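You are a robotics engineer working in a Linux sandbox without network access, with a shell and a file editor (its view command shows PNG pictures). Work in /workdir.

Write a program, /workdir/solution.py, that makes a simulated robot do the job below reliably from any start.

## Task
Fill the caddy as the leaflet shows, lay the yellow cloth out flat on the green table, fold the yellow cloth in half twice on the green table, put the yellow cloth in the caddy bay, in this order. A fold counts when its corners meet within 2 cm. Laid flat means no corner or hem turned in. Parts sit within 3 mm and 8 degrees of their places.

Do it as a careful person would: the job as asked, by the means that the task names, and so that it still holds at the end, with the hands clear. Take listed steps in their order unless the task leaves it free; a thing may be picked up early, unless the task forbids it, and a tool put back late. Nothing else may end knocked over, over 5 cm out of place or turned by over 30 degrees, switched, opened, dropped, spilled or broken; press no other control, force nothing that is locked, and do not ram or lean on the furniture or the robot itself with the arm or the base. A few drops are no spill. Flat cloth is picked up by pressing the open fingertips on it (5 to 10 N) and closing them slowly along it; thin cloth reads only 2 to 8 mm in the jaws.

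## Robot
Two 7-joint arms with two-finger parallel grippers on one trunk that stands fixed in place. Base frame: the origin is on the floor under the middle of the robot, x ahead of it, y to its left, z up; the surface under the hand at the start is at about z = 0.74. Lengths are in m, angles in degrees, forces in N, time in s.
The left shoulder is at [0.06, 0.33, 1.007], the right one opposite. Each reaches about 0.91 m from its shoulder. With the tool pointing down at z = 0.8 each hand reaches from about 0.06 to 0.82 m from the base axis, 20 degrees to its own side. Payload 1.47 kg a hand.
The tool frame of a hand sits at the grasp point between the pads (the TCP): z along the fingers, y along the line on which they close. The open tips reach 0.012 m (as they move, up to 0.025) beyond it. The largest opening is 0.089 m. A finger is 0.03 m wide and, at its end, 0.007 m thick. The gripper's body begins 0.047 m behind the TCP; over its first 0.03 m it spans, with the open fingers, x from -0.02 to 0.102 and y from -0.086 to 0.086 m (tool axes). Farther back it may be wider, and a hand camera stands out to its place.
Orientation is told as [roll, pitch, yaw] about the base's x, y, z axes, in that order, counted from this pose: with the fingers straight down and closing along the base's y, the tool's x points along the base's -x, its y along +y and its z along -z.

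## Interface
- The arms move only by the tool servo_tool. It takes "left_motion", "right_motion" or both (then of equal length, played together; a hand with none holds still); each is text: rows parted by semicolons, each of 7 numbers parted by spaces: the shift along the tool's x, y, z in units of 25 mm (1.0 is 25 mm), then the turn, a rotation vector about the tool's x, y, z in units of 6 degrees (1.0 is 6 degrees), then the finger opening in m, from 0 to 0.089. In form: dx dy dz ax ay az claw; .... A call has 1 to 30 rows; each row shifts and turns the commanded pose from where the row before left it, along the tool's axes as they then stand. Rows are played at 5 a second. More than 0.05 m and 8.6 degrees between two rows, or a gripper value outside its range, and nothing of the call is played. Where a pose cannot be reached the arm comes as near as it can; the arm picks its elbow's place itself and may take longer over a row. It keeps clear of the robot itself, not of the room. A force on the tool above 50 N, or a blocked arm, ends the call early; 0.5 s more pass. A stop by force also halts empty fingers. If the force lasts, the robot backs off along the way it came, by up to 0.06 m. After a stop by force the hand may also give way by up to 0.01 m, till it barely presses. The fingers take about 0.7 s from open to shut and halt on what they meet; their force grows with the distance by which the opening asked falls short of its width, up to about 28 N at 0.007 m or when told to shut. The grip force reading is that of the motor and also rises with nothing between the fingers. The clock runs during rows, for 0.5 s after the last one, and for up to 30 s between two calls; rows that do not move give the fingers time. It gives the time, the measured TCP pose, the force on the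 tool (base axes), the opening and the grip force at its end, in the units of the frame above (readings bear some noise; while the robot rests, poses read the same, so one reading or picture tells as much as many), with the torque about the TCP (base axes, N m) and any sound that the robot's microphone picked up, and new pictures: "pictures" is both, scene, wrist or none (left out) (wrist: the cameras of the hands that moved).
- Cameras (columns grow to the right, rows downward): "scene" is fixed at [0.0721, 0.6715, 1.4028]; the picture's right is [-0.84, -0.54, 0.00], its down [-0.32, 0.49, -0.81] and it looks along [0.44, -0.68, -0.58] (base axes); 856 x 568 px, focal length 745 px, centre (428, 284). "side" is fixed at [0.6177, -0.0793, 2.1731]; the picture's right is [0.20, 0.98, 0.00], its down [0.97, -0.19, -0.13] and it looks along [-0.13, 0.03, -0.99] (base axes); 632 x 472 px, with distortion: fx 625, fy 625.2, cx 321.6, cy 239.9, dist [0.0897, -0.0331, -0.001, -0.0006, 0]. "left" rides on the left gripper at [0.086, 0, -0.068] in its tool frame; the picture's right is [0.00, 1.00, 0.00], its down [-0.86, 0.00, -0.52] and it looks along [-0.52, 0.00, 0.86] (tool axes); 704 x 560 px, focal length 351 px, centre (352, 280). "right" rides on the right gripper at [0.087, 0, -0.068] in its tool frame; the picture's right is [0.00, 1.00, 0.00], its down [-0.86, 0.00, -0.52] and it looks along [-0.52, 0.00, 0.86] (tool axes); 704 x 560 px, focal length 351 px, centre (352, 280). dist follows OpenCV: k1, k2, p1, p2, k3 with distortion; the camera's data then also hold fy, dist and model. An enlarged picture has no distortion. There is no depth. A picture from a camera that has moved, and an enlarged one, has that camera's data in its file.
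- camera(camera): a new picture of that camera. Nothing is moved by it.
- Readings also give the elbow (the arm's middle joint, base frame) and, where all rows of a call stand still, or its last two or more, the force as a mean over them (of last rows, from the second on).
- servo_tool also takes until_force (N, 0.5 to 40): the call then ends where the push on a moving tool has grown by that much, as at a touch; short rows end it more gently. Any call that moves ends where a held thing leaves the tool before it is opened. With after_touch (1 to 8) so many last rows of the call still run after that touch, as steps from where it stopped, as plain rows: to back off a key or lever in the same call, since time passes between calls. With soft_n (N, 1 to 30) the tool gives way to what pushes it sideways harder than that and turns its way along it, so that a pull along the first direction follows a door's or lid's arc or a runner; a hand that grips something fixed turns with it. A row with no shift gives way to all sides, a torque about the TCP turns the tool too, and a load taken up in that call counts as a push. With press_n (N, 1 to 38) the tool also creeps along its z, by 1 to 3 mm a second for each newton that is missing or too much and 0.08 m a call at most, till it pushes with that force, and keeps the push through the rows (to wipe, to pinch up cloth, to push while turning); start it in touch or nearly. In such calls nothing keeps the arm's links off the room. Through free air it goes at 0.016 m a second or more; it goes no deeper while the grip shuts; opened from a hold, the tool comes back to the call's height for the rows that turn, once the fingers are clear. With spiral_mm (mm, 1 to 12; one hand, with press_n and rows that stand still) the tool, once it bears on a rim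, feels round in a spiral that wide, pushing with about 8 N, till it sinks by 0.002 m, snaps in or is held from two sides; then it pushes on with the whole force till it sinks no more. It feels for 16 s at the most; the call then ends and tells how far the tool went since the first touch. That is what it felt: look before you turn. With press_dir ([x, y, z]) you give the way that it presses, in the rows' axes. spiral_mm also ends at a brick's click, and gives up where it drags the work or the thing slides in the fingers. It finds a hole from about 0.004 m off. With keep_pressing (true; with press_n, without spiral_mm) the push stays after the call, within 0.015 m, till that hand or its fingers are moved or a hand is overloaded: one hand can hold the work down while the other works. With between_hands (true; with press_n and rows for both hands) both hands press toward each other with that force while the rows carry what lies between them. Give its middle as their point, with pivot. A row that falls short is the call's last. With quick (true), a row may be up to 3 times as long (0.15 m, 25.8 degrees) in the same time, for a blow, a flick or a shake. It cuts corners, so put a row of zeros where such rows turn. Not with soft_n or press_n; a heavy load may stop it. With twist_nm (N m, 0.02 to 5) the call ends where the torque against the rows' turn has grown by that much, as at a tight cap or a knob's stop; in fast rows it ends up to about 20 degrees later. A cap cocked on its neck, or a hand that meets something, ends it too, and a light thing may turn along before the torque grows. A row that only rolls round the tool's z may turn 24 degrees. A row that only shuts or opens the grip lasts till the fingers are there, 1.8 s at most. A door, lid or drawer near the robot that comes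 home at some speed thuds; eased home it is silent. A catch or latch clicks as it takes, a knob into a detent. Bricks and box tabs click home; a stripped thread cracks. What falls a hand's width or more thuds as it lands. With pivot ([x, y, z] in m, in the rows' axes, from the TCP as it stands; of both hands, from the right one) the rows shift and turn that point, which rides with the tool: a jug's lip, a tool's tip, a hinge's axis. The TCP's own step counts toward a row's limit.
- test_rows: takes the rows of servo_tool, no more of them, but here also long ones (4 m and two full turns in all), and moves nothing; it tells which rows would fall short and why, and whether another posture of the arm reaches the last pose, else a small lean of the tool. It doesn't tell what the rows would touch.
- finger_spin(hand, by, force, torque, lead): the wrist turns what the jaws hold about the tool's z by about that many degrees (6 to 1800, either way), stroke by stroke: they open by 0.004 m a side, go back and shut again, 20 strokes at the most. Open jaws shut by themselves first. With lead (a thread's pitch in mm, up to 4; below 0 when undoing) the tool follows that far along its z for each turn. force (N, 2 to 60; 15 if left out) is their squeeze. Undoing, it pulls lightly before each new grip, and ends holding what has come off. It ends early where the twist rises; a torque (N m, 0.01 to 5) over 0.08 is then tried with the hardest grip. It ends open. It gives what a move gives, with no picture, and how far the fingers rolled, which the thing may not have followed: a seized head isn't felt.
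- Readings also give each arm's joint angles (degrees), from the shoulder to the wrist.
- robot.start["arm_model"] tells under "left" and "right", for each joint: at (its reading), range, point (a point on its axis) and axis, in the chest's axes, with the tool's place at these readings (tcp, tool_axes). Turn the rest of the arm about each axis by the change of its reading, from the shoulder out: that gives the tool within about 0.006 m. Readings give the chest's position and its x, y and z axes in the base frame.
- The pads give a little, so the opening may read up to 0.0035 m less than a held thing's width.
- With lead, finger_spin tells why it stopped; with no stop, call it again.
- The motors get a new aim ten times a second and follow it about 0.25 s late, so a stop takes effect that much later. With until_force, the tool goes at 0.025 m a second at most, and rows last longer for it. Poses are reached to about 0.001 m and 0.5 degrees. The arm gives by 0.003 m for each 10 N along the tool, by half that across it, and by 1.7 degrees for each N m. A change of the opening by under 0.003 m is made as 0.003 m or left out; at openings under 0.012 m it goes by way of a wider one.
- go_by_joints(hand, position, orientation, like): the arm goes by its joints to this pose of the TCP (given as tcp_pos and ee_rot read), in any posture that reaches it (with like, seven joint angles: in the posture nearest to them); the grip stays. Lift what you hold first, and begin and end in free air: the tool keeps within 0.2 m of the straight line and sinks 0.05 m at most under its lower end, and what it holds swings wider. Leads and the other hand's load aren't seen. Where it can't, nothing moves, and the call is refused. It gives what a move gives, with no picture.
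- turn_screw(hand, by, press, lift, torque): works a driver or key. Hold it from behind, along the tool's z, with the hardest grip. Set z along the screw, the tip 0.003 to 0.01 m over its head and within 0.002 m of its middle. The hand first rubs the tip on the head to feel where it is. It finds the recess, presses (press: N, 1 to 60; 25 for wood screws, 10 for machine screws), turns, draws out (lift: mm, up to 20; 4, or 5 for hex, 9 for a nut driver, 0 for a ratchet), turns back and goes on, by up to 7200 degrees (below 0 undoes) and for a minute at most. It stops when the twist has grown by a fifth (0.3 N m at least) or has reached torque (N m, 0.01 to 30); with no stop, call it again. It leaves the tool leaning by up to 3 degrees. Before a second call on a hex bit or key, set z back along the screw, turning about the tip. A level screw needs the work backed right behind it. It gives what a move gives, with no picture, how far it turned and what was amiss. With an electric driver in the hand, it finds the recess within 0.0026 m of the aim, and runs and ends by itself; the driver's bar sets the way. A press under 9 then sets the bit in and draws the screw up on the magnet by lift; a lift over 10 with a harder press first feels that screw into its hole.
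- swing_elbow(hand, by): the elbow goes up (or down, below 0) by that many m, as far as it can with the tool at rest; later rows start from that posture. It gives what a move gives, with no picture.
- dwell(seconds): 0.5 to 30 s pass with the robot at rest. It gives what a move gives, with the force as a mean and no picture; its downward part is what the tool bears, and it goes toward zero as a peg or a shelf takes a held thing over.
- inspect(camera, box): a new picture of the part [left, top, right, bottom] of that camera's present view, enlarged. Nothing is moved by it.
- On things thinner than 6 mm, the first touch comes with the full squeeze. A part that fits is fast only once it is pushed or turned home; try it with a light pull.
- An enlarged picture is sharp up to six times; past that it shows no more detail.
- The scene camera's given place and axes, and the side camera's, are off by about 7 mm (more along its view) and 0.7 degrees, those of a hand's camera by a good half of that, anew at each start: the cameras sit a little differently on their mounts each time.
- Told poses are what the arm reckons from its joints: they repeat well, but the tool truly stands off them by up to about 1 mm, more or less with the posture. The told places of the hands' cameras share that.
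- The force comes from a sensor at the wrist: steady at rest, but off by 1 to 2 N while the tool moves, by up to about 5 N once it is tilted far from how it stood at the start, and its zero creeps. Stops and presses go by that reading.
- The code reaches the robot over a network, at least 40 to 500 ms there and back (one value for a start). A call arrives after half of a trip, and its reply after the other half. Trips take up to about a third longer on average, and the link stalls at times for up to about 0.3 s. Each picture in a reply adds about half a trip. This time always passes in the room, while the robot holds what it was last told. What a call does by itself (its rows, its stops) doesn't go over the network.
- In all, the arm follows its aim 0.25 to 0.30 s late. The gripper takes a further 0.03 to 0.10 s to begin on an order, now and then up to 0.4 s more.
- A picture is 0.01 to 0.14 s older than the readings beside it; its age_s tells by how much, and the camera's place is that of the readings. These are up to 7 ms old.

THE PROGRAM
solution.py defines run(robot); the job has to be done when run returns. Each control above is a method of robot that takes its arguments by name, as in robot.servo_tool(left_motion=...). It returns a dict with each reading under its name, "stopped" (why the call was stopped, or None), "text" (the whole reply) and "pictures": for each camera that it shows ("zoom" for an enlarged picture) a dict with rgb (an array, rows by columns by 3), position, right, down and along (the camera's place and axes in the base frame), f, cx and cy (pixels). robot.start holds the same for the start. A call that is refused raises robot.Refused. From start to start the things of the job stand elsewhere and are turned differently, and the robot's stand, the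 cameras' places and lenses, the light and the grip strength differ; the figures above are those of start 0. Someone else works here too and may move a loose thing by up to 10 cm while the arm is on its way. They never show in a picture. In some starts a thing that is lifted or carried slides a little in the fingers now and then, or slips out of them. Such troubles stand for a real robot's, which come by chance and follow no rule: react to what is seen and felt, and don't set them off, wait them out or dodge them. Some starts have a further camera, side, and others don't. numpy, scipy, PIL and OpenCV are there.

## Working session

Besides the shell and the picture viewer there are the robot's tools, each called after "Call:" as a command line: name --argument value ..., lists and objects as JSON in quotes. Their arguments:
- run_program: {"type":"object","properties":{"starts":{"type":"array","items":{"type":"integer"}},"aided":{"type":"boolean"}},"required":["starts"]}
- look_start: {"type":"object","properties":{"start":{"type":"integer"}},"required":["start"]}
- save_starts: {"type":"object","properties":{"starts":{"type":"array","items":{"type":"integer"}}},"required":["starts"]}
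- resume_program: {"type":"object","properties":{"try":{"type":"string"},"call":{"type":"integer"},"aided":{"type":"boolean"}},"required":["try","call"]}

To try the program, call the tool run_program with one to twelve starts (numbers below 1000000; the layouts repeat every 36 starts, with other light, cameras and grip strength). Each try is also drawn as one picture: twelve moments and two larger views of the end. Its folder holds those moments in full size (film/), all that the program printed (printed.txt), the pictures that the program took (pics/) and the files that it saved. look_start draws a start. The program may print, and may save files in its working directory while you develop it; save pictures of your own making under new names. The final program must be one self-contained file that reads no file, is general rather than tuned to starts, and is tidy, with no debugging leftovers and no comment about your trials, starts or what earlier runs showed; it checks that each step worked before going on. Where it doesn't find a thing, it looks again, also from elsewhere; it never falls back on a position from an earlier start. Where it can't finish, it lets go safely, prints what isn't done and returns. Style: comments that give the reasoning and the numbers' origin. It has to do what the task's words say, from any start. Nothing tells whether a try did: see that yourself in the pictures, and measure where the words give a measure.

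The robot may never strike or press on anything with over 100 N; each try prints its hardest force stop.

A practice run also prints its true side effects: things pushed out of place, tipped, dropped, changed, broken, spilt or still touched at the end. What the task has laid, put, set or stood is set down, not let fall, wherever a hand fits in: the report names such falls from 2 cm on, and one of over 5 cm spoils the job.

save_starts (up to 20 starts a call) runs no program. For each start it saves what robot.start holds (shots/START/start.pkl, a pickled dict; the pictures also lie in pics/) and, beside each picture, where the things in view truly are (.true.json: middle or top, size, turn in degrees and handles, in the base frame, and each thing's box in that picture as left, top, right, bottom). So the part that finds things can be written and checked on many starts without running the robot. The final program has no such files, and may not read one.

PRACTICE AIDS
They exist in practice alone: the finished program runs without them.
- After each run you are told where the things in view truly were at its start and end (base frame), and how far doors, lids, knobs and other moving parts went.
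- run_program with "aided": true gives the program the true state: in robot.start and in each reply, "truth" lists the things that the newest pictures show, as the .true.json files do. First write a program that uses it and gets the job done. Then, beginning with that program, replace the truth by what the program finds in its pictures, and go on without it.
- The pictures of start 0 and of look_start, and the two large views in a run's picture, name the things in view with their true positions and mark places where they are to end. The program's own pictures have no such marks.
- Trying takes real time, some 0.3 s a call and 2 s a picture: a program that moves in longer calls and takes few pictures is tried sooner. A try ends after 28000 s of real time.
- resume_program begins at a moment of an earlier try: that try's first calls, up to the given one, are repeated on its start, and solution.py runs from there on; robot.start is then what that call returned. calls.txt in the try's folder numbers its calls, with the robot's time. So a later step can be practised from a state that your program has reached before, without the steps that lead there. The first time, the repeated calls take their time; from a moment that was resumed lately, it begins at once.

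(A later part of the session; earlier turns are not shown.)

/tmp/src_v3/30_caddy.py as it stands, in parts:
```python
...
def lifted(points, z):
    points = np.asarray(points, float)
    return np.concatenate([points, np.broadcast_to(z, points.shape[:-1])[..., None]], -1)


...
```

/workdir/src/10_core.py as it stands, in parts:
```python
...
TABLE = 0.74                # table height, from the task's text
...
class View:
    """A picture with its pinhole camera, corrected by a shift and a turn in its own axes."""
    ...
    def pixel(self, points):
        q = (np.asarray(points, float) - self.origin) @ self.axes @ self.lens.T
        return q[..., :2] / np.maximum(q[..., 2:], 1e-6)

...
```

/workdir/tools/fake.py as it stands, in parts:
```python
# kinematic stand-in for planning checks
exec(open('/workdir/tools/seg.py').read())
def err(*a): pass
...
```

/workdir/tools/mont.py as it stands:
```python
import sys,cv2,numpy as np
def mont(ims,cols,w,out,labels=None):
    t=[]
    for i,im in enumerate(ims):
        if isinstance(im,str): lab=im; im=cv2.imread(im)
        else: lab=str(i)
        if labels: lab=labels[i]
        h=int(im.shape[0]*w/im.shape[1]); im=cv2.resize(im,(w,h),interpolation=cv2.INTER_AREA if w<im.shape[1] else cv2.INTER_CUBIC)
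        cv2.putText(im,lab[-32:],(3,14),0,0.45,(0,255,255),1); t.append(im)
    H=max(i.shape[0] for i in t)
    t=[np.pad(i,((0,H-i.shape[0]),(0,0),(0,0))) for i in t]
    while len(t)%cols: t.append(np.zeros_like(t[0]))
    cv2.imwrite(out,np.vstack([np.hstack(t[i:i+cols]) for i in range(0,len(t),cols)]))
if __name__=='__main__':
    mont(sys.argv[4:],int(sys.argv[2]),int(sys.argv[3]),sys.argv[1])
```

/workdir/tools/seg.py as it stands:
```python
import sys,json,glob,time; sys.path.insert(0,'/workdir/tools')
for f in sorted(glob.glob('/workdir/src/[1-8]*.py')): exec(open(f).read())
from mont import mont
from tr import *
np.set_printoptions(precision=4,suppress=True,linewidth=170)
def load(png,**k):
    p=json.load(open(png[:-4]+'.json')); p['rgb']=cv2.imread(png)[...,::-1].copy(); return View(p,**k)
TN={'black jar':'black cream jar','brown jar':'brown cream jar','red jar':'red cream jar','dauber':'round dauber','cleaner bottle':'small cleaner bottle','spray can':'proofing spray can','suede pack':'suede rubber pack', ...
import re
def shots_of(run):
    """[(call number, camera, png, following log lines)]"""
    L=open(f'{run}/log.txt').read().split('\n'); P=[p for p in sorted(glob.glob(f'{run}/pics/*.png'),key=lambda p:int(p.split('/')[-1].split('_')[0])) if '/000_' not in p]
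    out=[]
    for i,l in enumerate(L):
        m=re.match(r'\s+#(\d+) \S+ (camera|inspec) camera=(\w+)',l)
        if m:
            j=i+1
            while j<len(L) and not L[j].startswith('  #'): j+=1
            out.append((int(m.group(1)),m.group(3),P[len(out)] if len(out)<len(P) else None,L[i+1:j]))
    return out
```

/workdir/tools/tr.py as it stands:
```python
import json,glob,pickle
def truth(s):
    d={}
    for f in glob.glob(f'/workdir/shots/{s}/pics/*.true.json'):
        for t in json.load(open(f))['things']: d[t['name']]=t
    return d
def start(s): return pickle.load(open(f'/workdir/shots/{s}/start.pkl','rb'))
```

Call:
run_program --starts '[0,1,3,5,8,14,16,22,25,29,31,32]' --aided true

```text
start 0: the program ran to its end; ended at 1052 s after 570 calls; force stops 0; side effects: shine cloth is still touched; picture: runs/048_start0/film.png
truly, at the start (base frame, m): black cream jar middle [0.624, -0.269, 0.765], turned 148.0 degrees; brown cream jar middle [0.366, -0.242, 0.765], turned 126.0 degrees; red cream jar middle [0.53, -0.237, 0.765], turned -140.0 degrees; round dauber middle [0.543, -0.324, 0.775], turned -176.0 degrees; small cleaner bottle middle [0.306, -0.398, 0.796], turned -63.0 degrees; proofing spray can middle [0.452, -0.28, 0.801], turned -170.0 degrees; suede rubber pack middle [0.471, -0.421, 0.77], turned 37.0 degrees; lace pack middle [0.381, -0.323, 0.776], turned -64.0 degrees; yellow cloth middle [0.435, 0.275, 0.761], its own corners [[0.502, 0.338, 0.75], [0.496, 0.23, 0.741], [0.489, 0.199, 0.741], [0.344, 0.357, 0.741]], 23% lying open; green table top [0.62, 0.08, 0.74], turned -90.0 degrees; caddy bay top [0.422, -0.06, 0.746], turned -90.0 degrees; wooden caddy middle [0.48, -0.06, 0.758], turned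 -90.0 degrees
truly, at the end (base frame, m): black cream jar middle [0.624, -0.269, 0.765], turned 148.0 degrees; brown cream jar middle [0.366, -0.242, 0.765], turned 126.0 degrees; red cream jar middle [0.53, -0.237, 0.765], turned -140.0 degrees; round dauber middle [0.543, -0.324, 0.775], turned -176.0 degrees; small cleaner bottle middle [0.306, -0.398, 0.796], turned -63.0 degrees; proofing spray can middle [0.452, -0.28, 0.801], turned -170.0 degrees; suede rubber pack middle [0.471, -0.421, 0.77], turned 37.0 degrees; lace pack middle [0.381, -0.323, 0.776], turned -64.0 degrees; yellow cloth middle [0.536, 0.345, 0.743], its own corners [[0.616, 0.184, 0.75], [0.562, 0.461, 0.751], [0.454, 0.522, 0.755], [0.397, 0.253, 0.741]], 75% lying open; green table top [0.62, 0.08, 0.74], turned -90.0 degrees; caddy bay top [0.422, -0.06, 0.746], turned -90.0 degrees; wooden caddy middle [0.48, -0.06, 0.758], turned -90.0 degrees
23 46 58 95 s98 s98 86 s97 s100 s100 i98 F1 15/15 (4) t-0.3 t-0.5 F1 11/13 (4) w2.7 F2 14 (13) t-0.2 F2 15 (14) w4.5 BAY 13 (11) t0.4 BAY 13 (11) | 26 51 50 51 53 53 75 time

start 1: the program ran to its end; ended at 1052 s after 616 calls; force stops 1, the hardest at 50 N; side effects: shine cloth is still touched; picture: runs/048_start1/film.png
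truly, at the start (base frame, m): black cream jar middle [0.573, -0.269, 0.765], turned -172.0 degrees; brown cream jar middle [0.263, -0.174, 0.765], turned 69.0 degrees; red cream jar middle [0.678, -0.154, 0.765], turned 44.0 degrees; round dauber middle [0.604, -0.112, 0.775], turned 142.0 degrees; small cleaner bottle middle [0.417, -0.19, 0.796], turned -79.0 degrees; proofing spray can middle [0.48, -0.108, 0.801], turned 58.0 degrees; suede rubber pack middle [0.312, -0.285, 0.77], turned -115.0 degrees; lace pack middle [0.336, -0.128, 0.776], turned -49.0 degrees; yellow cloth middle [0.51, 0.366, 0.76], its own corners [[0.557, 0.44, 0.741], [0.567, 0.345, 0.741], [0.588, 0.327, 0.741], [0.411, 0.407, 0.741]], 21% lying open; green table top [0.57, 0.23, 0.74], turned -90.0 degrees; caddy bay top [0.373, 0.09, 0.746], turned -90.0 degrees; wooden caddy middle [0.43, 0.09, 0.758], turned -90.0 degrees; leaflet middle [0.763, 0.126, 0.873], turned -92.0 degrees
truly, at the end (base frame, m): black cream jar middle [0.573, -0.269, 0.765], turned -172.0 degrees; brown cream jar middle [0.263, -0.174, 0.765], turned 69.0 degrees; red cream jar middle [0.678, -0.154, 0.765], turned 44.0 degrees; round dauber middle [0.604, -0.112, 0.775], turned 142.0 degrees; small cleaner bottle middle [0.417, -0.19, 0.796], turned -79.0 degrees; proofing spray can middle [0.48, -0.108, 0.801], turned 58.0 degrees; suede rubber pack middle [0.312, -0.285, 0.77], turned -115.0 degrees; lace pack middle [0.336, -0.128, 0.776], turned -49.0 degrees; yellow cloth middle [0.434, 0.403, 0.742], its own corners [[0.557, 0.567, 0.752], [0.279, 0.52, 0.741], [0.326, 0.258, 0.74], [0.598, 0.303, 0.742]], 94% lying open; green table top [0.57, 0.23, 0.74], turned -90.0 degrees; caddy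 bay top [0.373, 0.09, 0.746], turned -90.0 degrees; wooden caddy middle [0.43, 0.09, 0.758], turned -90.0 degrees; leaflet middle [0.763, 0.126, 0.873], turned -92.0 degrees
21 35 39 89 s94 s96 i95 88 s96 s96 s97 ! stopped in row 16 (left  45 66 41 45 83 s91 s91 88 s94 s92 96 s97 s98 time

start 3: the program ran to its end; ended at 1050 s after 612 calls; force stops 0; side effects: none; picture: runs/048_start3/film.png
truly, at the start (base frame, m): black cream jar middle [0.785, -0.209, 0.765], turned 72.0 degrees; brown cream jar middle [0.391, -0.19, 0.765], turned -124.0 degrees; red cream jar middle [0.455, -0.28, 0.765], turned 36.0 degrees; round dauber middle [0.661, -0.313, 0.775], turned -100.0 degrees; small cleaner bottle middle [0.661, -0.138, 0.796], turned -85.0 degrees; proofing spray can middle [0.466, -0.183, 0.801], turned 43.0 degrees; suede rubber pack middle [0.584, -0.277, 0.77], turned -149.0 degrees; lace pack middle [0.601, -0.185, 0.776], turned 95.0 degrees; yellow cloth middle [0.6, 0.43, 0.759], its own corners [[0.675, 0.483, 0.744], [0.644, 0.382, 0.742], [0.642, 0.367, 0.742], [0.534, 0.533, 0.741]], 22% lying open; green table top [0.67, 0.18, 0.74], turned -90.0 degrees; caddy bay top [0.473, 0.04, 0.746], turned -90.0 degrees; wooden caddy middle [0.53, 0.04, 0.758], turned -90.0 degrees
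truly, at the end (base frame, m): black cream jar middle [0.785, -0.209, 0.765], turned 72.0 degrees; brown cream jar middle [0.391, -0.19, 0.765], turned -124.0 degrees; red cream jar middle [0.455, -0.28, 0.765], turned 36.0 degrees; round dauber middle [0.661, -0.313, 0.775], turned -100.0 degrees; small cleaner bottle middle [0.661, -0.138, 0.796], turned -85.0 degrees; proofing spray can middle [0.466, -0.183, 0.801], turned 43.0 degrees; suede rubber pack middle [0.584, -0.277, 0.77], turned -149.0 degrees; lace pack middle [0.601, -0.185, 0.776], turned 95.0 degrees; yellow cloth middle [0.47, 0.043, 0.75], its own corners [[0.542, -0.02, 0.751], [0.528, -0.008, 0.747], [0.539, -0.019, 0.766], [0.546, -0.021, 0.758]], 26% lying open; green table top [0.67, 0.18, 0.74], turned -90.0 degrees; caddy bay top [0.473, 0.04, 0.746], turned -90.0 degrees; wooden caddy middle [0.53, 0.04, 0.758], turned -90.0 degrees; leaflet middle [0.838, 0.078, 0.873], turned -92.0 degrees
22 48 46 81 s84 94 s97 i97 F1 15/15 (11) t-0.4 t-0.1 F1 13/15 (11) TROUBLE the cloth is not where it was | 51 45 48 49 28 44 95 s98 i98 F1 11/24 (23) t-0.5 t-0.3 F1 11/24 (24) w2.8 F2 33 (29) t0.0 F2 32 (28) w4.8 BAY 33 (10) t-0.9 BAY 25 (22) time

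start 5: the program ran to its end; ended at 939 s after 488 calls; force stops 0; side effects: none; picture: runs/048_start5/film.png
truly, at the start (base frame, m): black cream jar middle [0.695, -0.332, 0.765], turned 79.0 degrees; brown cream jar middle [0.456, -0.431, 0.765], turned -20.0 degrees; red cream jar middle [0.603, -0.27, 0.765], turned 91.0 degrees; round dauber middle [0.542, -0.231, 0.775], turned -157.0 degrees; small cleaner bottle middle [0.643, -0.436, 0.796], turned 141.0 degrees; proofing spray can middle [0.514, -0.35, 0.801], turned 164.0 degrees; suede rubber pack middle [0.742, -0.225, 0.77], turned -158.0 degrees; lace pack middle [0.552, -0.413, 0.776], turned 95.0 degrees; yellow cloth middle [0.675, 0.236, 0.763], its own corners [[0.73, 0.307, 0.746], [0.732, 0.189, 0.741], [0.727, 0.159, 0.741], [0.584, 0.315, 0.749]], 22% lying open; green table top [0.72, 0.08, 0.74], turned -90.0 degrees; caddy bay top [0.522, -0.06, 0.746], turned -90.0 degrees; wooden caddy middle [0.58, -0.06, 0.758], turned -90.0 degrees
truly, at the end (base frame, m): black cream jar middle [0.695, -0.332, 0.765], turned 79.0 degrees; brown cream jar middle [0.456, -0.431, 0.765], turned -20.0 degrees; red cream jar middle [0.603, -0.27, 0.765], turned 91.0 degrees; round dauber middle [0.542, -0.231, 0.775], turned -157.0 degrees; small cleaner bottle middle [0.643, -0.436, 0.796], turned 141.0 degrees; proofing spray can middle [0.514, -0.35, 0.801], turned 164.0 degrees; suede rubber pack middle [0.742, -0.225, 0.77], turned -158.0 degrees; lace pack middle [0.552, -0.413, 0.776], turned 95.0 degrees; yellow cloth middle [0.515, -0.054, 0.75], its own corners [[0.588, -0.115, 0.76], [0.584, -0.124, 0.752], [0.588, -0.115, 0.751], [0.581, -0.125, 0.755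]], 25% lying open; green table top [0.72, 0.08, 0.74], turned -90.0 degrees; caddy bay top [0.522, -0.06, 0.746], turned -90.0 degrees; wooden caddy middle [0.58, -0.06, 0.758], turned -90.0 degrees; leaflet middle [0.909, -0.071, 0.873], turned -86.0 degrees
22 44 53 43 48 74 90 s98 s99 i99 93 s99 i98 F1 5/9 (4) t-0.5 t-0.1 F1 4/7 (3) w2.7 F2 17 (17) t0.4 F2 16 (16) w4.4 BAY 15 (15) t-0.6 BAY 13 (12)

start 8: the program ran to its end; ended at 1050 s after 584 calls; force stops 0; side effects: none; picture: runs/048_start8/film.png
truly, at the start (base frame, m): black cream jar middle [0.507, -0.466, 0.765], turned -96.0 degrees; brown cream jar middle [0.629, -0.282, 0.765], turned 105.0 degrees; red cream jar middle [0.484, -0.369, 0.765], turned 172.0 degrees; round dauber middle [0.414, -0.407, 0.775], turned -100.0 degrees; small cleaner bottle middle [0.674, -0.501, 0.796], turned 134.0 degrees; proofing spray can middle [0.733, -0.423, 0.801], turned -83.0 degrees; suede rubber pack middle [0.422, -0.34, 0.77], turned -175.0 degrees; lace pack middle [0.673, -0.42, 0.776], turned 57.0 degrees; yellow cloth middle [0.581, 0.231, 0.762], its own corners [[0.641, 0.308, 0.745], [0.622, 0.219, 0.741], [0.644, 0.213, 0.746], [0.448, 0.263, 0.748]], 21% lying open; green table top [0.67, 0.03, 0.74], turned -90.0 degrees; caddy bay top [0.472, -0.11, 0.746], turned -90.0 degrees; wooden caddy middle [0.53, -0.11, 0.758], turned -90.0 degrees
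truly, at the end (base frame, m): black cream jar middle [0.507, -0.466, 0.765], turned -96.0 degrees; brown cream jar middle [0.629, -0.282, 0.765], turned 105.0 degrees; red cream jar middle [0.484, -0.369, 0.765], turned 172.0 degrees; round dauber middle [0.414, -0.407, 0.775], turned -100.0 degrees; small cleaner bottle middle [0.674, -0.501, 0.796], turned 134.0 degrees; proofing spray can middle [0.733, -0.423, 0.801], turned -83.0 degrees; suede rubber pack middle [0.422, -0.34, 0.77], turned -175.0 degrees; lace pack middle [0.673, -0.42, 0.776], turned 57.0 degrees; yellow cloth middle [0.568, 0.295, 0.742], its own corners [[0.704, 0.146, 0.747], [0.648, 0.393, 0.741], [0.433, 0.447, 0.75], [0.417, 0.16, 0.747]], 95% lying open; green table top [0.67, 0.03, 0.74], turned -90.0 degrees; caddy bay top [0.472, -0.11, 0.746], turned -90.0 degrees; wooden caddy middle [0.53, -0.11, 0.758], turned -90.0 degrees
21 49 78 s81 95 s97 s99 i99 F1 4/21 (11) t-0.1 t-0.1 F1 4/12 (7) w2.4 F2 13 (13) t-0.1 F2 13 (13) w4.8 BAY 15 (14) t-0.3 BAY 14 (13) | 27 47 52 50 48 50 53 94 s95 time

start 14: the program ran to its end; ended at 1051 s after 655 calls; force stops 0; side effects: shine cloth is still touched; picture: runs/048_start14/film.png
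truly, at the start (base frame, m): black cream jar middle [0.661, -0.271, 0.765], turned -38.0 degrees; brown cream jar middle [0.631, -0.355, 0.765], turned -106.0 degrees; red cream jar middle [0.378, -0.352, 0.765], turned 23.0 degrees; round dauber middle [0.471, -0.246, 0.775], turned -168.0 degrees; small cleaner bottle middle [0.373, -0.243, 0.796], turned -170.0 degrees; proofing spray can middle [0.726, -0.138, 0.801], turned -99.0 degrees; suede rubber pack middle [0.566, -0.211, 0.77], turned 170.0 degrees; lace pack middle [0.468, -0.309, 0.776], turned -11.0 degrees; yellow cloth middle [0.538, 0.337, 0.759], its own corners [[0.616, 0.367, 0.744], [0.564, 0.304, 0.741], [0.577, 0.262, 0.744], [0.477, 0.453, 0.741]], 21% lying open; green table top [0.67, 0.13, 0.74], turned -90.0 degrees; caddy bay top [0.472, -0.01, 0.746], turned -90.0 degrees; wooden caddy middle [0.53, -0.01, 0.758], turned -90.0 degrees
truly, at the end (base frame, m): black cream jar middle [0.661, -0.271, 0.765], turned -38.0 degrees; brown cream jar middle [0.631, -0.355, 0.765], turned -106.0 degrees; red cream jar middle [0.378, -0.352, 0.765], turned 23.0 degrees; round dauber middle [0.471, -0.246, 0.775], turned -168.0 degrees; small cleaner bottle middle [0.373, -0.243, 0.796], turned -170.0 degrees; proofing spray can middle [0.726, -0.138, 0.801], turned -99.0 degrees; suede rubber pack middle [0.566, -0.211, 0.77], turned 170.0 degrees; lace pack middle [0.468, -0.309, 0.776], turned -11.0 degrees; yellow cloth middle [0.467, 0.228, 0.751], its own corners [[0.462, 0.282, 0.761], [0.463, 0.273, 0.741], [0.421, 0.308, 0.741], [0.451, 0.32, 0.741]], 25% lying open; green table top [0.67, 0.13, 0.74], turned -90.0 degrees; caddy bay top [0.472, -0.046, 0.746], turned -80.0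 degrees; wooden caddy middle [0.529, -0.036, 0.758], turned -80.0 degrees; leaflet middle [0.87, -0.028, 0.873], turned -90.0 degrees
21 47 100 s100 i99 F1 2/9 (2) t-0.5 t-0.3 F1 2/8 (2) w3.2 F2 11 (8) t-0.3 F2 11 (9) w4.8 BAY 16 (13) t-0.2 BAY 15 (13) | 27 64 88 s99 s99 81 s85 s95 s99 88 s97 i98 F1 13/25 (25) t-0.7 t0.3 F1 11/25 (25) w3.6 F2 34 (34) TROUBLE untidy2 | 27 25 time

start 16: the program ran to its end; ended at 1053 s after 562 calls; force stops 0; side effects: none; picture: runs/048_start16/film.png
truly, at the start (base frame, m): black cream jar middle [0.62, -0.311, 0.765], turned 138.0 degrees; brown cream jar middle [0.313, -0.379, 0.765], turned -138.0 degrees; red cream jar middle [0.526, -0.342, 0.765], turned 27.0 degrees; round dauber middle [0.496, -0.411, 0.775], turned 161.0 degrees; small cleaner bottle middle [0.62, -0.107, 0.796], turned -67.0 degrees; proofing spray can middle [0.348, -0.241, 0.801], turned -41.0 degrees; suede rubber pack middle [0.577, -0.187, 0.77], turned -162.0 degrees; lace pack middle [0.463, -0.207, 0.776], turned -102.0 degrees; yellow cloth middle [0.432, 0.283, 0.761], its own corners [[0.475, 0.357, 0.751], [0.493, 0.262, 0.741], [0.501, 0.239, 0.754], [0.307, 0.302, 0.741]], 22% lying open; green table top [0.57, 0.13, 0.74], turned -90.0 degrees; caddy bay top [0.372, -0.01, 0.746], turned -90.0 degrees; wooden caddy middle [0.43, -0.01, 0.758], turned -90.0 degrees; leaflet middle [0.762, -0.034, 0.873], turned -90.0 degrees
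truly, at the end (base frame, m): black cream jar middle [0.62, -0.311, 0.765], turned 138.0 degrees; brown cream jar middle [0.313, -0.379, 0.765], turned -138.0 degrees; red cream jar middle [0.526, -0.342, 0.765], turned 27.0 degrees; round dauber middle [0.496, -0.411, 0.775], turned 161.0 degrees; small cleaner bottle middle [0.62, -0.107, 0.796], turned -67.0 degrees; proofing spray can middle [0.348, -0.241, 0.801], turned -41.0 degrees; suede rubber pack middle [0.577, -0.187, 0.77], turned -162.0 degrees; lace pack middle [0.463, -0.207, 0.776], turned -102.0 degrees; yellow cloth middle [0.275, 0.47, 0.744], its own corners [[0.195, 0.513, 0.719], [0.185, 0.512, 0.734], [0.192, 0.512, 0.737], [0.202, 0.508, 0.718]], 26% lying open; green table top [0.57, 0.13, 0.74], turned -90.0 degrees; caddy bay top [0.372, -0.01, 0.746], turned -90.0 degrees; wooden caddy middle [0.43, -0.01, 0.758], turned -90.0 degrees
22 39 61 90 s95 s97 s32 44 70 79 s82 72 75 83 s91 s94 s96 i97 F1 10/16 (16) t-0.2 t0.1 F1 10/15 (15) w2.9 F2 9 (9) t-0.6 F2 8 (7) time

start 22: the program ran to its end; ended at 1055 s after 526 calls; force stops 0; side effects: shine cloth is still touched; picture: runs/048_start22/film.png
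truly, at the start (base frame, m): black cream jar middle [0.585, -0.49, 0.765], turned -153.0 degrees; brown cream jar middle [0.725, -0.497, 0.765], turned 105.0 degrees; red cream jar middle [0.623, -0.572, 0.765], turned -126.0 degrees; round dauber middle [0.512, -0.527, 0.775], turned -57.0 degrees; small cleaner bottle middle [0.662, -0.658, 0.796], turned -3.0 degrees; proofing spray can middle [0.822, -0.448, 0.801], turned -92.0 degrees; suede rubber pack middle [0.603, -0.695, 0.77], turned -98.0 degrees; lace pack middle [0.547, -0.618, 0.776], turned 26.0 degrees; yellow cloth middle [0.606, 0.038, 0.762], its own corners [[0.681, 0.099, 0.759], [0.646, -0.002, 0.741], [0.658, -0.017, 0.748], [0.503, 0.117, 0.741]], 21% lying open; green table top [0.77, -0.17, 0.74], turned -90.0 degrees; caddy bay top [0.572, -0.31, 0.746], turned -90.0 degrees; wooden caddy middle [0.63, -0.31, 0.758], turned -90.0 degrees
truly, at the end (base frame, m): black cream jar middle [0.585, -0.49, 0.765], turned -153.0 degrees; brown cream jar middle [0.725, -0.497, 0.765], turned 105.0 degrees; red cream jar middle [0.623, -0.572, 0.765], turned -126.0 degrees; round dauber middle [0.512, -0.527, 0.775], turned -57.0 degrees; small cleaner bottle middle [0.662, -0.658, 0.796], turned -3.0 degrees; proofing spray can middle [0.822, -0.448, 0.801], turned -92.0 degrees; suede rubber pack middle [0.603, -0.695, 0.77], turned -98.0 degrees; lace pack middle [0.547, -0.618, 0.776], turned 26.0 degrees; yellow cloth middle [0.718, 0.067, 0.746], its own corners [[0.785, -0.092, 0.752], [0.653, 0.06, 0.754], [0.739, 0.272, 0.741], [0.651, 0.068, 0.742]], 32% lying open; green table top [0.77, -0.17, 0.74], turned -90.0 degrees; caddy bay top [0.572, -0.31, 0.746], turned -90.0 degrees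; wooden caddy middle [0.63, -0.31, 0.758], turned -90.0 degrees; leaflet middle [0.972, -0.332, 0.873], turned -86.0 degrees
21 41 54 96 s98 s98 s97 i98 F1 14/28 (17) t-0.6 t-0.5 F1 5/29 (23) TROUBLE the cloth is not where it was | 50 43 53 48 34 38 34 33 35 39 37 35 TROUBLE it did not come to lie flat | 37 time

start 25: the program ran to its end; ended at 1051 s after 616 calls; force stops 0; side effects: none; picture: runs/048_start25/film.png
truly, at the start (base frame, m): black cream jar middle [0.727, -0.51, 0.765], turned 16.0 degrees; brown cream jar middle [0.617, -0.406, 0.765], turned 116.0 degrees; red cream jar middle [0.607, -0.326, 0.765], turned -100.0 degrees; round dauber middle [0.414, -0.382, 0.775], turned 128.0 degrees; small cleaner bottle middle [0.488, -0.472, 0.796], turned 127.0 degrees; proofing spray can middle [0.556, -0.546, 0.801], turned 95.0 degrees; suede rubber pack middle [0.688, -0.432, 0.77], turned 101.0 degrees; lace pack middle [0.532, -0.37, 0.776], turned 120.0 degrees; yellow cloth middle [0.595, 0.113, 0.761], its own corners [[0.657, 0.166, 0.747], [0.644, 0.09, 0.741], [0.65, 0.064, 0.762], [0.488, 0.176, 0.741]], 21% lying open; green table top [0.72, -0.02, 0.74], turned -90.0 degrees; caddy bay top [0.522, -0.16, 0.746], turned -90.0 degrees; wooden caddy middle [0.58, -0.16, 0.758], turned -90.0 degrees
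truly, at the end (base frame, m): black cream jar middle [0.727, -0.51, 0.765], turned 16.0 degrees; brown cream jar middle [0.617, -0.406, 0.765], turned 116.0 degrees; red cream jar middle [0.607, -0.326, 0.765], turned -100.0 degrees; round dauber middle [0.414, -0.382, 0.775], turned 128.0 degrees; small cleaner bottle middle [0.488, -0.472, 0.796], turned 127.0 degrees; proofing spray can middle [0.556, -0.546, 0.801], turned 95.0 degrees; suede rubber pack middle [0.688, -0.432, 0.77], turned 101.0 degrees; lace pack middle [0.532, -0.37, 0.776], turned 120.0 degrees; yellow cloth middle [0.523, -0.153, 0.751], its own corners [[0.587, -0.216, 0.748], [0.59, -0.212, 0.76], [0.591, -0.229, 0.757], [0.592, -0.216, 0.755]], 26% lying open; green table top [0.72, -0.02, 0.74], turned -90.0 degrees; caddy bay top [0.522, -0.16, 0.746], turned -90.0 degrees; wooden caddy middle [0.58, -0.16, 0.758], turned -90.0 degrees; leaflet middle [0.875, -0.11, 0.873], turned -85.0 degrees
21 47 63 99 100 s100 i99 F1 6/8 (8) t-0.5 t-0.4 F1 5/7 (7) w2.7 F2 16 (15) t-0.2 F2 16 (15) w4.6 BAY 6 (5) t-1.2 BAY 6 (5) | 26 29 31 67 99 s99 i99 F1 6/13 (5) t-0.4 t-0.5 F1 6/12 (5) w3.0 F2 22 (22) t0.7 F2 23 (23) w4.6 BAY 20 (12) t0.5 BAY 17 (17) time

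start 29: the program ran to its end; ended at 1051 s after 594 calls; force stops 0; side effects: none; picture: runs/048_start29/film.png
truly, at the start (base frame, m): black cream jar middle [0.779, -0.397, 0.765], turned 149.0 degrees; brown cream jar middle [0.521, -0.452, 0.765], turned -72.0 degrees; red cream jar middle [0.554, -0.534, 0.765], turned 7.0 degrees; round dauber middle [0.598, -0.386, 0.775], turned 52.0 degrees; small cleaner bottle middle [0.576, -0.606, 0.796], turned 82.0 degrees; proofing spray can middle [0.756, -0.494, 0.801], turned -158.0 degrees; suede rubber pack middle [0.425, -0.405, 0.77], turned 76.0 degrees; lace pack middle [0.358, -0.479, 0.776], turned 53.0 degrees; yellow cloth middle [0.538, 0.152, 0.761], its own corners [[0.639, 0.181, 0.761], [0.58, 0.102, 0.743], [0.574, 0.086, 0.741], [0.479, 0.257, 0.741]], 23% lying open; green table top [0.67, -0.07, 0.74], turned -90.0 degrees; caddy bay top [0.472, -0.21, 0.746], turned -90.0 degrees; wooden caddy middle [0.53, -0.21, 0.758], turned -90.0 degrees; leaflet middle [0.819, -0.128, 0.873], turned -89.0 degrees
truly, at the end (base frame, m): black cream jar middle [0.779, -0.397, 0.765], turned 149.0 degrees; brown cream jar middle [0.521, -0.452, 0.765], turned -72.0 degrees; red cream jar middle [0.554, -0.534, 0.765], turned 7.0 degrees; round dauber middle [0.598, -0.386, 0.775], turned 52.0 degrees; small cleaner bottle middle [0.576, -0.606, 0.796], turned 82.0 degrees; proofing spray can middle [0.756, -0.494, 0.801], turned -158.0 degrees; suede rubber pack middle [0.425, -0.405, 0.77], turned 76.0 degrees; lace pack middle [0.358, -0.479, 0.776], turned 53.0 degrees; yellow cloth middle [0.447, 0.494, 0.742], its own corners [[0.304, 0.564, 0.727], [0.594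, 0.559, 0.746], [0.599, 0.56, 0.753], [0.302, 0.565, 0.75]], 50% lying open; green table top [0.67, -0.07, 0.74], turned -90.0 degrees; caddy bay top [0.472, -0.21, 0.746], turned -90.0 degrees
23 46 66 97 s98 i98 F1 5/22 (8) t-0.5 t-0.4 F1 5/15 (5) w2.7 F2 9 (5) t-0.6 F2 8 (5) w4.7 BAY 60 (51) t1.1 BAY 67 (63) | 27 34 41 85 s88 s90 s92 98 s98 i98 F1 9/13 (5) t-0.4 t0.1 F1 8/13 (5) time

start 31: the program ran to its end; ended at 1044 s after 596 calls; force stops 0; side effects: none; picture: runs/048_start31/film.png
truly, at the start (base frame, m): black cream jar middle [0.489, -0.364, 0.765], turned 157.0 degrees; brown cream jar middle [0.685, -0.467, 0.765], turned 156.0 degrees; red cream jar middle [0.732, -0.383, 0.765], turned 140.0 degrees; round dauber middle [0.459, -0.245, 0.775], turned -96.0 degrees; small cleaner bottle middle [0.721, -0.265, 0.796], turned -28.0 degrees; proofing spray can middle [0.621, -0.278, 0.801], turned 85.0 degrees; suede rubber pack middle [0.476, -0.304, 0.77], turned 164.0 degrees; lace pack middle [0.911, -0.292, 0.776], turned 176.0 degrees; yellow cloth middle [0.697, 0.337, 0.76], its own corners [[0.737, 0.412, 0.742], [0.731, 0.325, 0.741], [0.757, 0.302, 0.745], [0.569, 0.365, 0.741]], 20% lying open; green table top [0.77, 0.08, 0.74], turned -90.0 degrees; caddy bay top [0.572, -0.06, 0.746], turned -90.0 degrees; wooden caddy middle [0.63, -0.06, 0.758], turned -90.0 degrees
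truly, at the end (base frame, m): black cream jar middle [0.489, -0.364, 0.765], turned 157.0 degrees; brown cream jar middle [0.685, -0.467, 0.765], turned 156.0 degrees; red cream jar middle [0.732, -0.383, 0.765], turned 140.0 degrees; round dauber middle [0.459, -0.245, 0.775], turned -96.0 degrees; small cleaner bottle middle [0.721, -0.265, 0.796], turned -28.0 degrees; proofing spray can middle [0.621, -0.278, 0.801], turned 85.0 degrees; suede rubber pack middle [0.476, -0.304, 0.77], turned 164.0 degrees; lace pack middle [0.911, -0.292, 0.776], turned 176.0 degrees; yellow cloth middle [0.566, -0.063, 0.751], its own corners [[0.641, -0.126, 0.751], [0.635, -0.131, 0.755], [0.627, -0.121, 0.771], [0.622, -0.107, 0.749]], 26% lying open; green table top [0.77, 0.08, 0.74], turned -90.0 degrees; caddy bay top [0.572, -0.06, 0.746], turned -90.0 degrees; wooden caddy middle [0.63, -0.06, 0.758], turned -90.0 degrees; leaflet middle [0.938, -0.015, 0.873], turned -98.0 degrees
20 32 39 95 s97 i97 F1 9/27 (26) t-0.5 t-0.3 F1 9/25 (24) w2.5 F2 29 (29) t-0.6 F2 29 (29) w5.9 BAY 23 (21) t-1.1 BAY 20 (20) | 26 24 26 42 95 s98 i98 F1 10/29 (25) t-0.2 t-0.2 F1 9/26 (25) w3.7 F2 40 (40) t1.5 F2 40 (40) w4.0 BAY 38 (25) t0.7 BAY 28 (27)

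start 32: the program ran to its end; ended at 1052 s after 595 calls; force stops 0; side effects: none; picture: runs/048_start32/film.png
truly, at the start (base frame, m): black cream jar middle [0.839, -0.334, 0.765], turned 25.0 degrees; brown cream jar middle [0.637, -0.324, 0.765], turned -114.0 degrees; red cream jar middle [0.483, -0.365, 0.765], turned 21.0 degrees; round dauber middle [0.665, -0.235, 0.775], turned 143.0 degrees; small cleaner bottle middle [0.58, -0.211, 0.796], turned 49.0 degrees; proofing spray can middle [0.748, -0.24, 0.801], turned -146.0 degrees; suede rubber pack middle [0.672, -0.407, 0.77], turned -102.0 degrees; lace pack middle [0.5, -0.267, 0.776], turned -67.0 degrees; yellow cloth middle [0.625, 0.32, 0.759], its own corners [[0.703, 0.343, 0.759], [0.649, 0.287, 0.741], [0.668, 0.262, 0.741], [0.555, 0.417, 0.741]], 21% lying open; green table top [0.77, 0.13, 0.74], turned -90.0 degrees; caddy bay top [0.572, -0.01, 0.746], turned -90.0 degrees; wooden caddy middle [0.63, -0.01, 0.758], turned -90.0 degrees
truly, at the end (base frame, m): black cream jar middle [0.839, -0.334, 0.765], turned 25.0 degrees; brown cream jar middle [0.637, -0.324, 0.765], turned -114.0 degrees; red cream jar middle [0.483, -0.365, 0.765], turned 21.0 degrees; round dauber middle [0.665, -0.235, 0.775], turned 143.0 degrees; small cleaner bottle middle [0.58, -0.211, 0.796], turned 49.0 degrees; proofing spray can middle [0.748, -0.24, 0.801], turned -146.0 degrees; suede rubber pack middle [0.672, -0.407, 0.77], turned -102.0 degrees; lace pack middle [0.5, -0.267, 0.776], turned -67.0 degrees; yellow cloth middle [0.549, 0.533, 0.743], its own corners [[0.699, 0.599, 0.744], [0.687, 0.599, 0.747], [0.4, 0.604, 0.752], [0.419, 0.593, 0.73]],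 52% lying open; green table top [0.77, 0.13, 0.74], turned -90.0 degrees; caddy bay top [0.572, -0.025, 0.746], turned -85.0 degrees
21 50 96 s97 i98 F1 2/18 (9) t-0.4 t-0.3 F1 3/10 (7) w2.7 F2 23 (6) t-0.2 F2 14 (14) w4.8 BAY 17 (14) t-0.7 BAY 16 (14) | 26 66 54 98 s99 i98 39 63 98 s98 i98 F1 11/28 (24) t-0.3 t-0.3 F1 11/28 (25) time
```

```bash
cd /workdir; cat > tools/kview.py <<'EOF'
exec(open('/workdir/tools/seg.py').read())
import pickle,os
def kload(f):
    k=pickle.load(open(f,'rb')); v=View.__new__(View); v.rgb=k['rgb']; v.origin=k['origin']; v.axes=k['axes']; v.lens=k['lens']; k['view']=v
    t=k['truth']; d=np.linalg.norm(t[:,:2]-k['xy'],axis=1); k['mine']=t[np.argsort(d)[:2 if k['tag']=='F1' else 4]]
    m=k['mine']; k['g3']=np.linalg.norm(m[:,None]-m,axis=2).max(); k['g2']=np.linalg.norm(m[:,None,:2]-m[:,:2],axis=2).max(); k['name']=f.split('_start')[1].replace('.pkl','')
    return k
def tile(k,size=260,half=65,marks=True):
    v=k['view']; z=TABLE+0.004+(0.006 if k['tag']=='BAY' else 0); c=v.pixel(lifted(k['xy']+0.018*(k['back']+k['aside']),z)); s=size/2/half
    M=np.array([[-s,0,size/2+s*c[0]],[0,-s,size/2+s*c[1]]]); im=cv2.warpAffine(np.ascontiguousarray(v.rgb),M,(size,size),flags=cv2.INTER_CUBIC)
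    im=np.clip(im*(225/np.percentile(im[...,0],97)),0,255).astype(np.uint8)
    if marks:
        for p in v.pixel(k['mine']): cv2.circle(im,tuple(int(x) for x in M@[*p,1]),3,(255,0,0),-1)
    cv2.putText(im,'%s %.0f(%.0f)'%(k['name'],1000*k['g3'],1000*k['g2']),(3,16),0,0.55,(0,0,255),2); return im
def sheet(ims,cols,out):
    ims=list(ims); ims+=[np.zeros_like(ims[0])]*(-len(ims)%cols); cv2.imwrite(out,np.vstack([np.hstack(ims[i:i+cols]) for i in range(0,len(ims),cols)])[...,::-1])
if __name__=='__main__' and len(sys.argv)>2:
    ks=sorted((kload(f) for f in glob.glob('/workdir/runs/%s_*/k*_%s.pkl'%(sys.argv[1],sys.argv[2]))),key=lambda k:-k['g3'])
    sheet([tile(k) for k in ks],7,'/workdir/v/a.jpg'); print(len(ks))
EOF
python3 tools/kview.py 048 F1
```

```text
34
```

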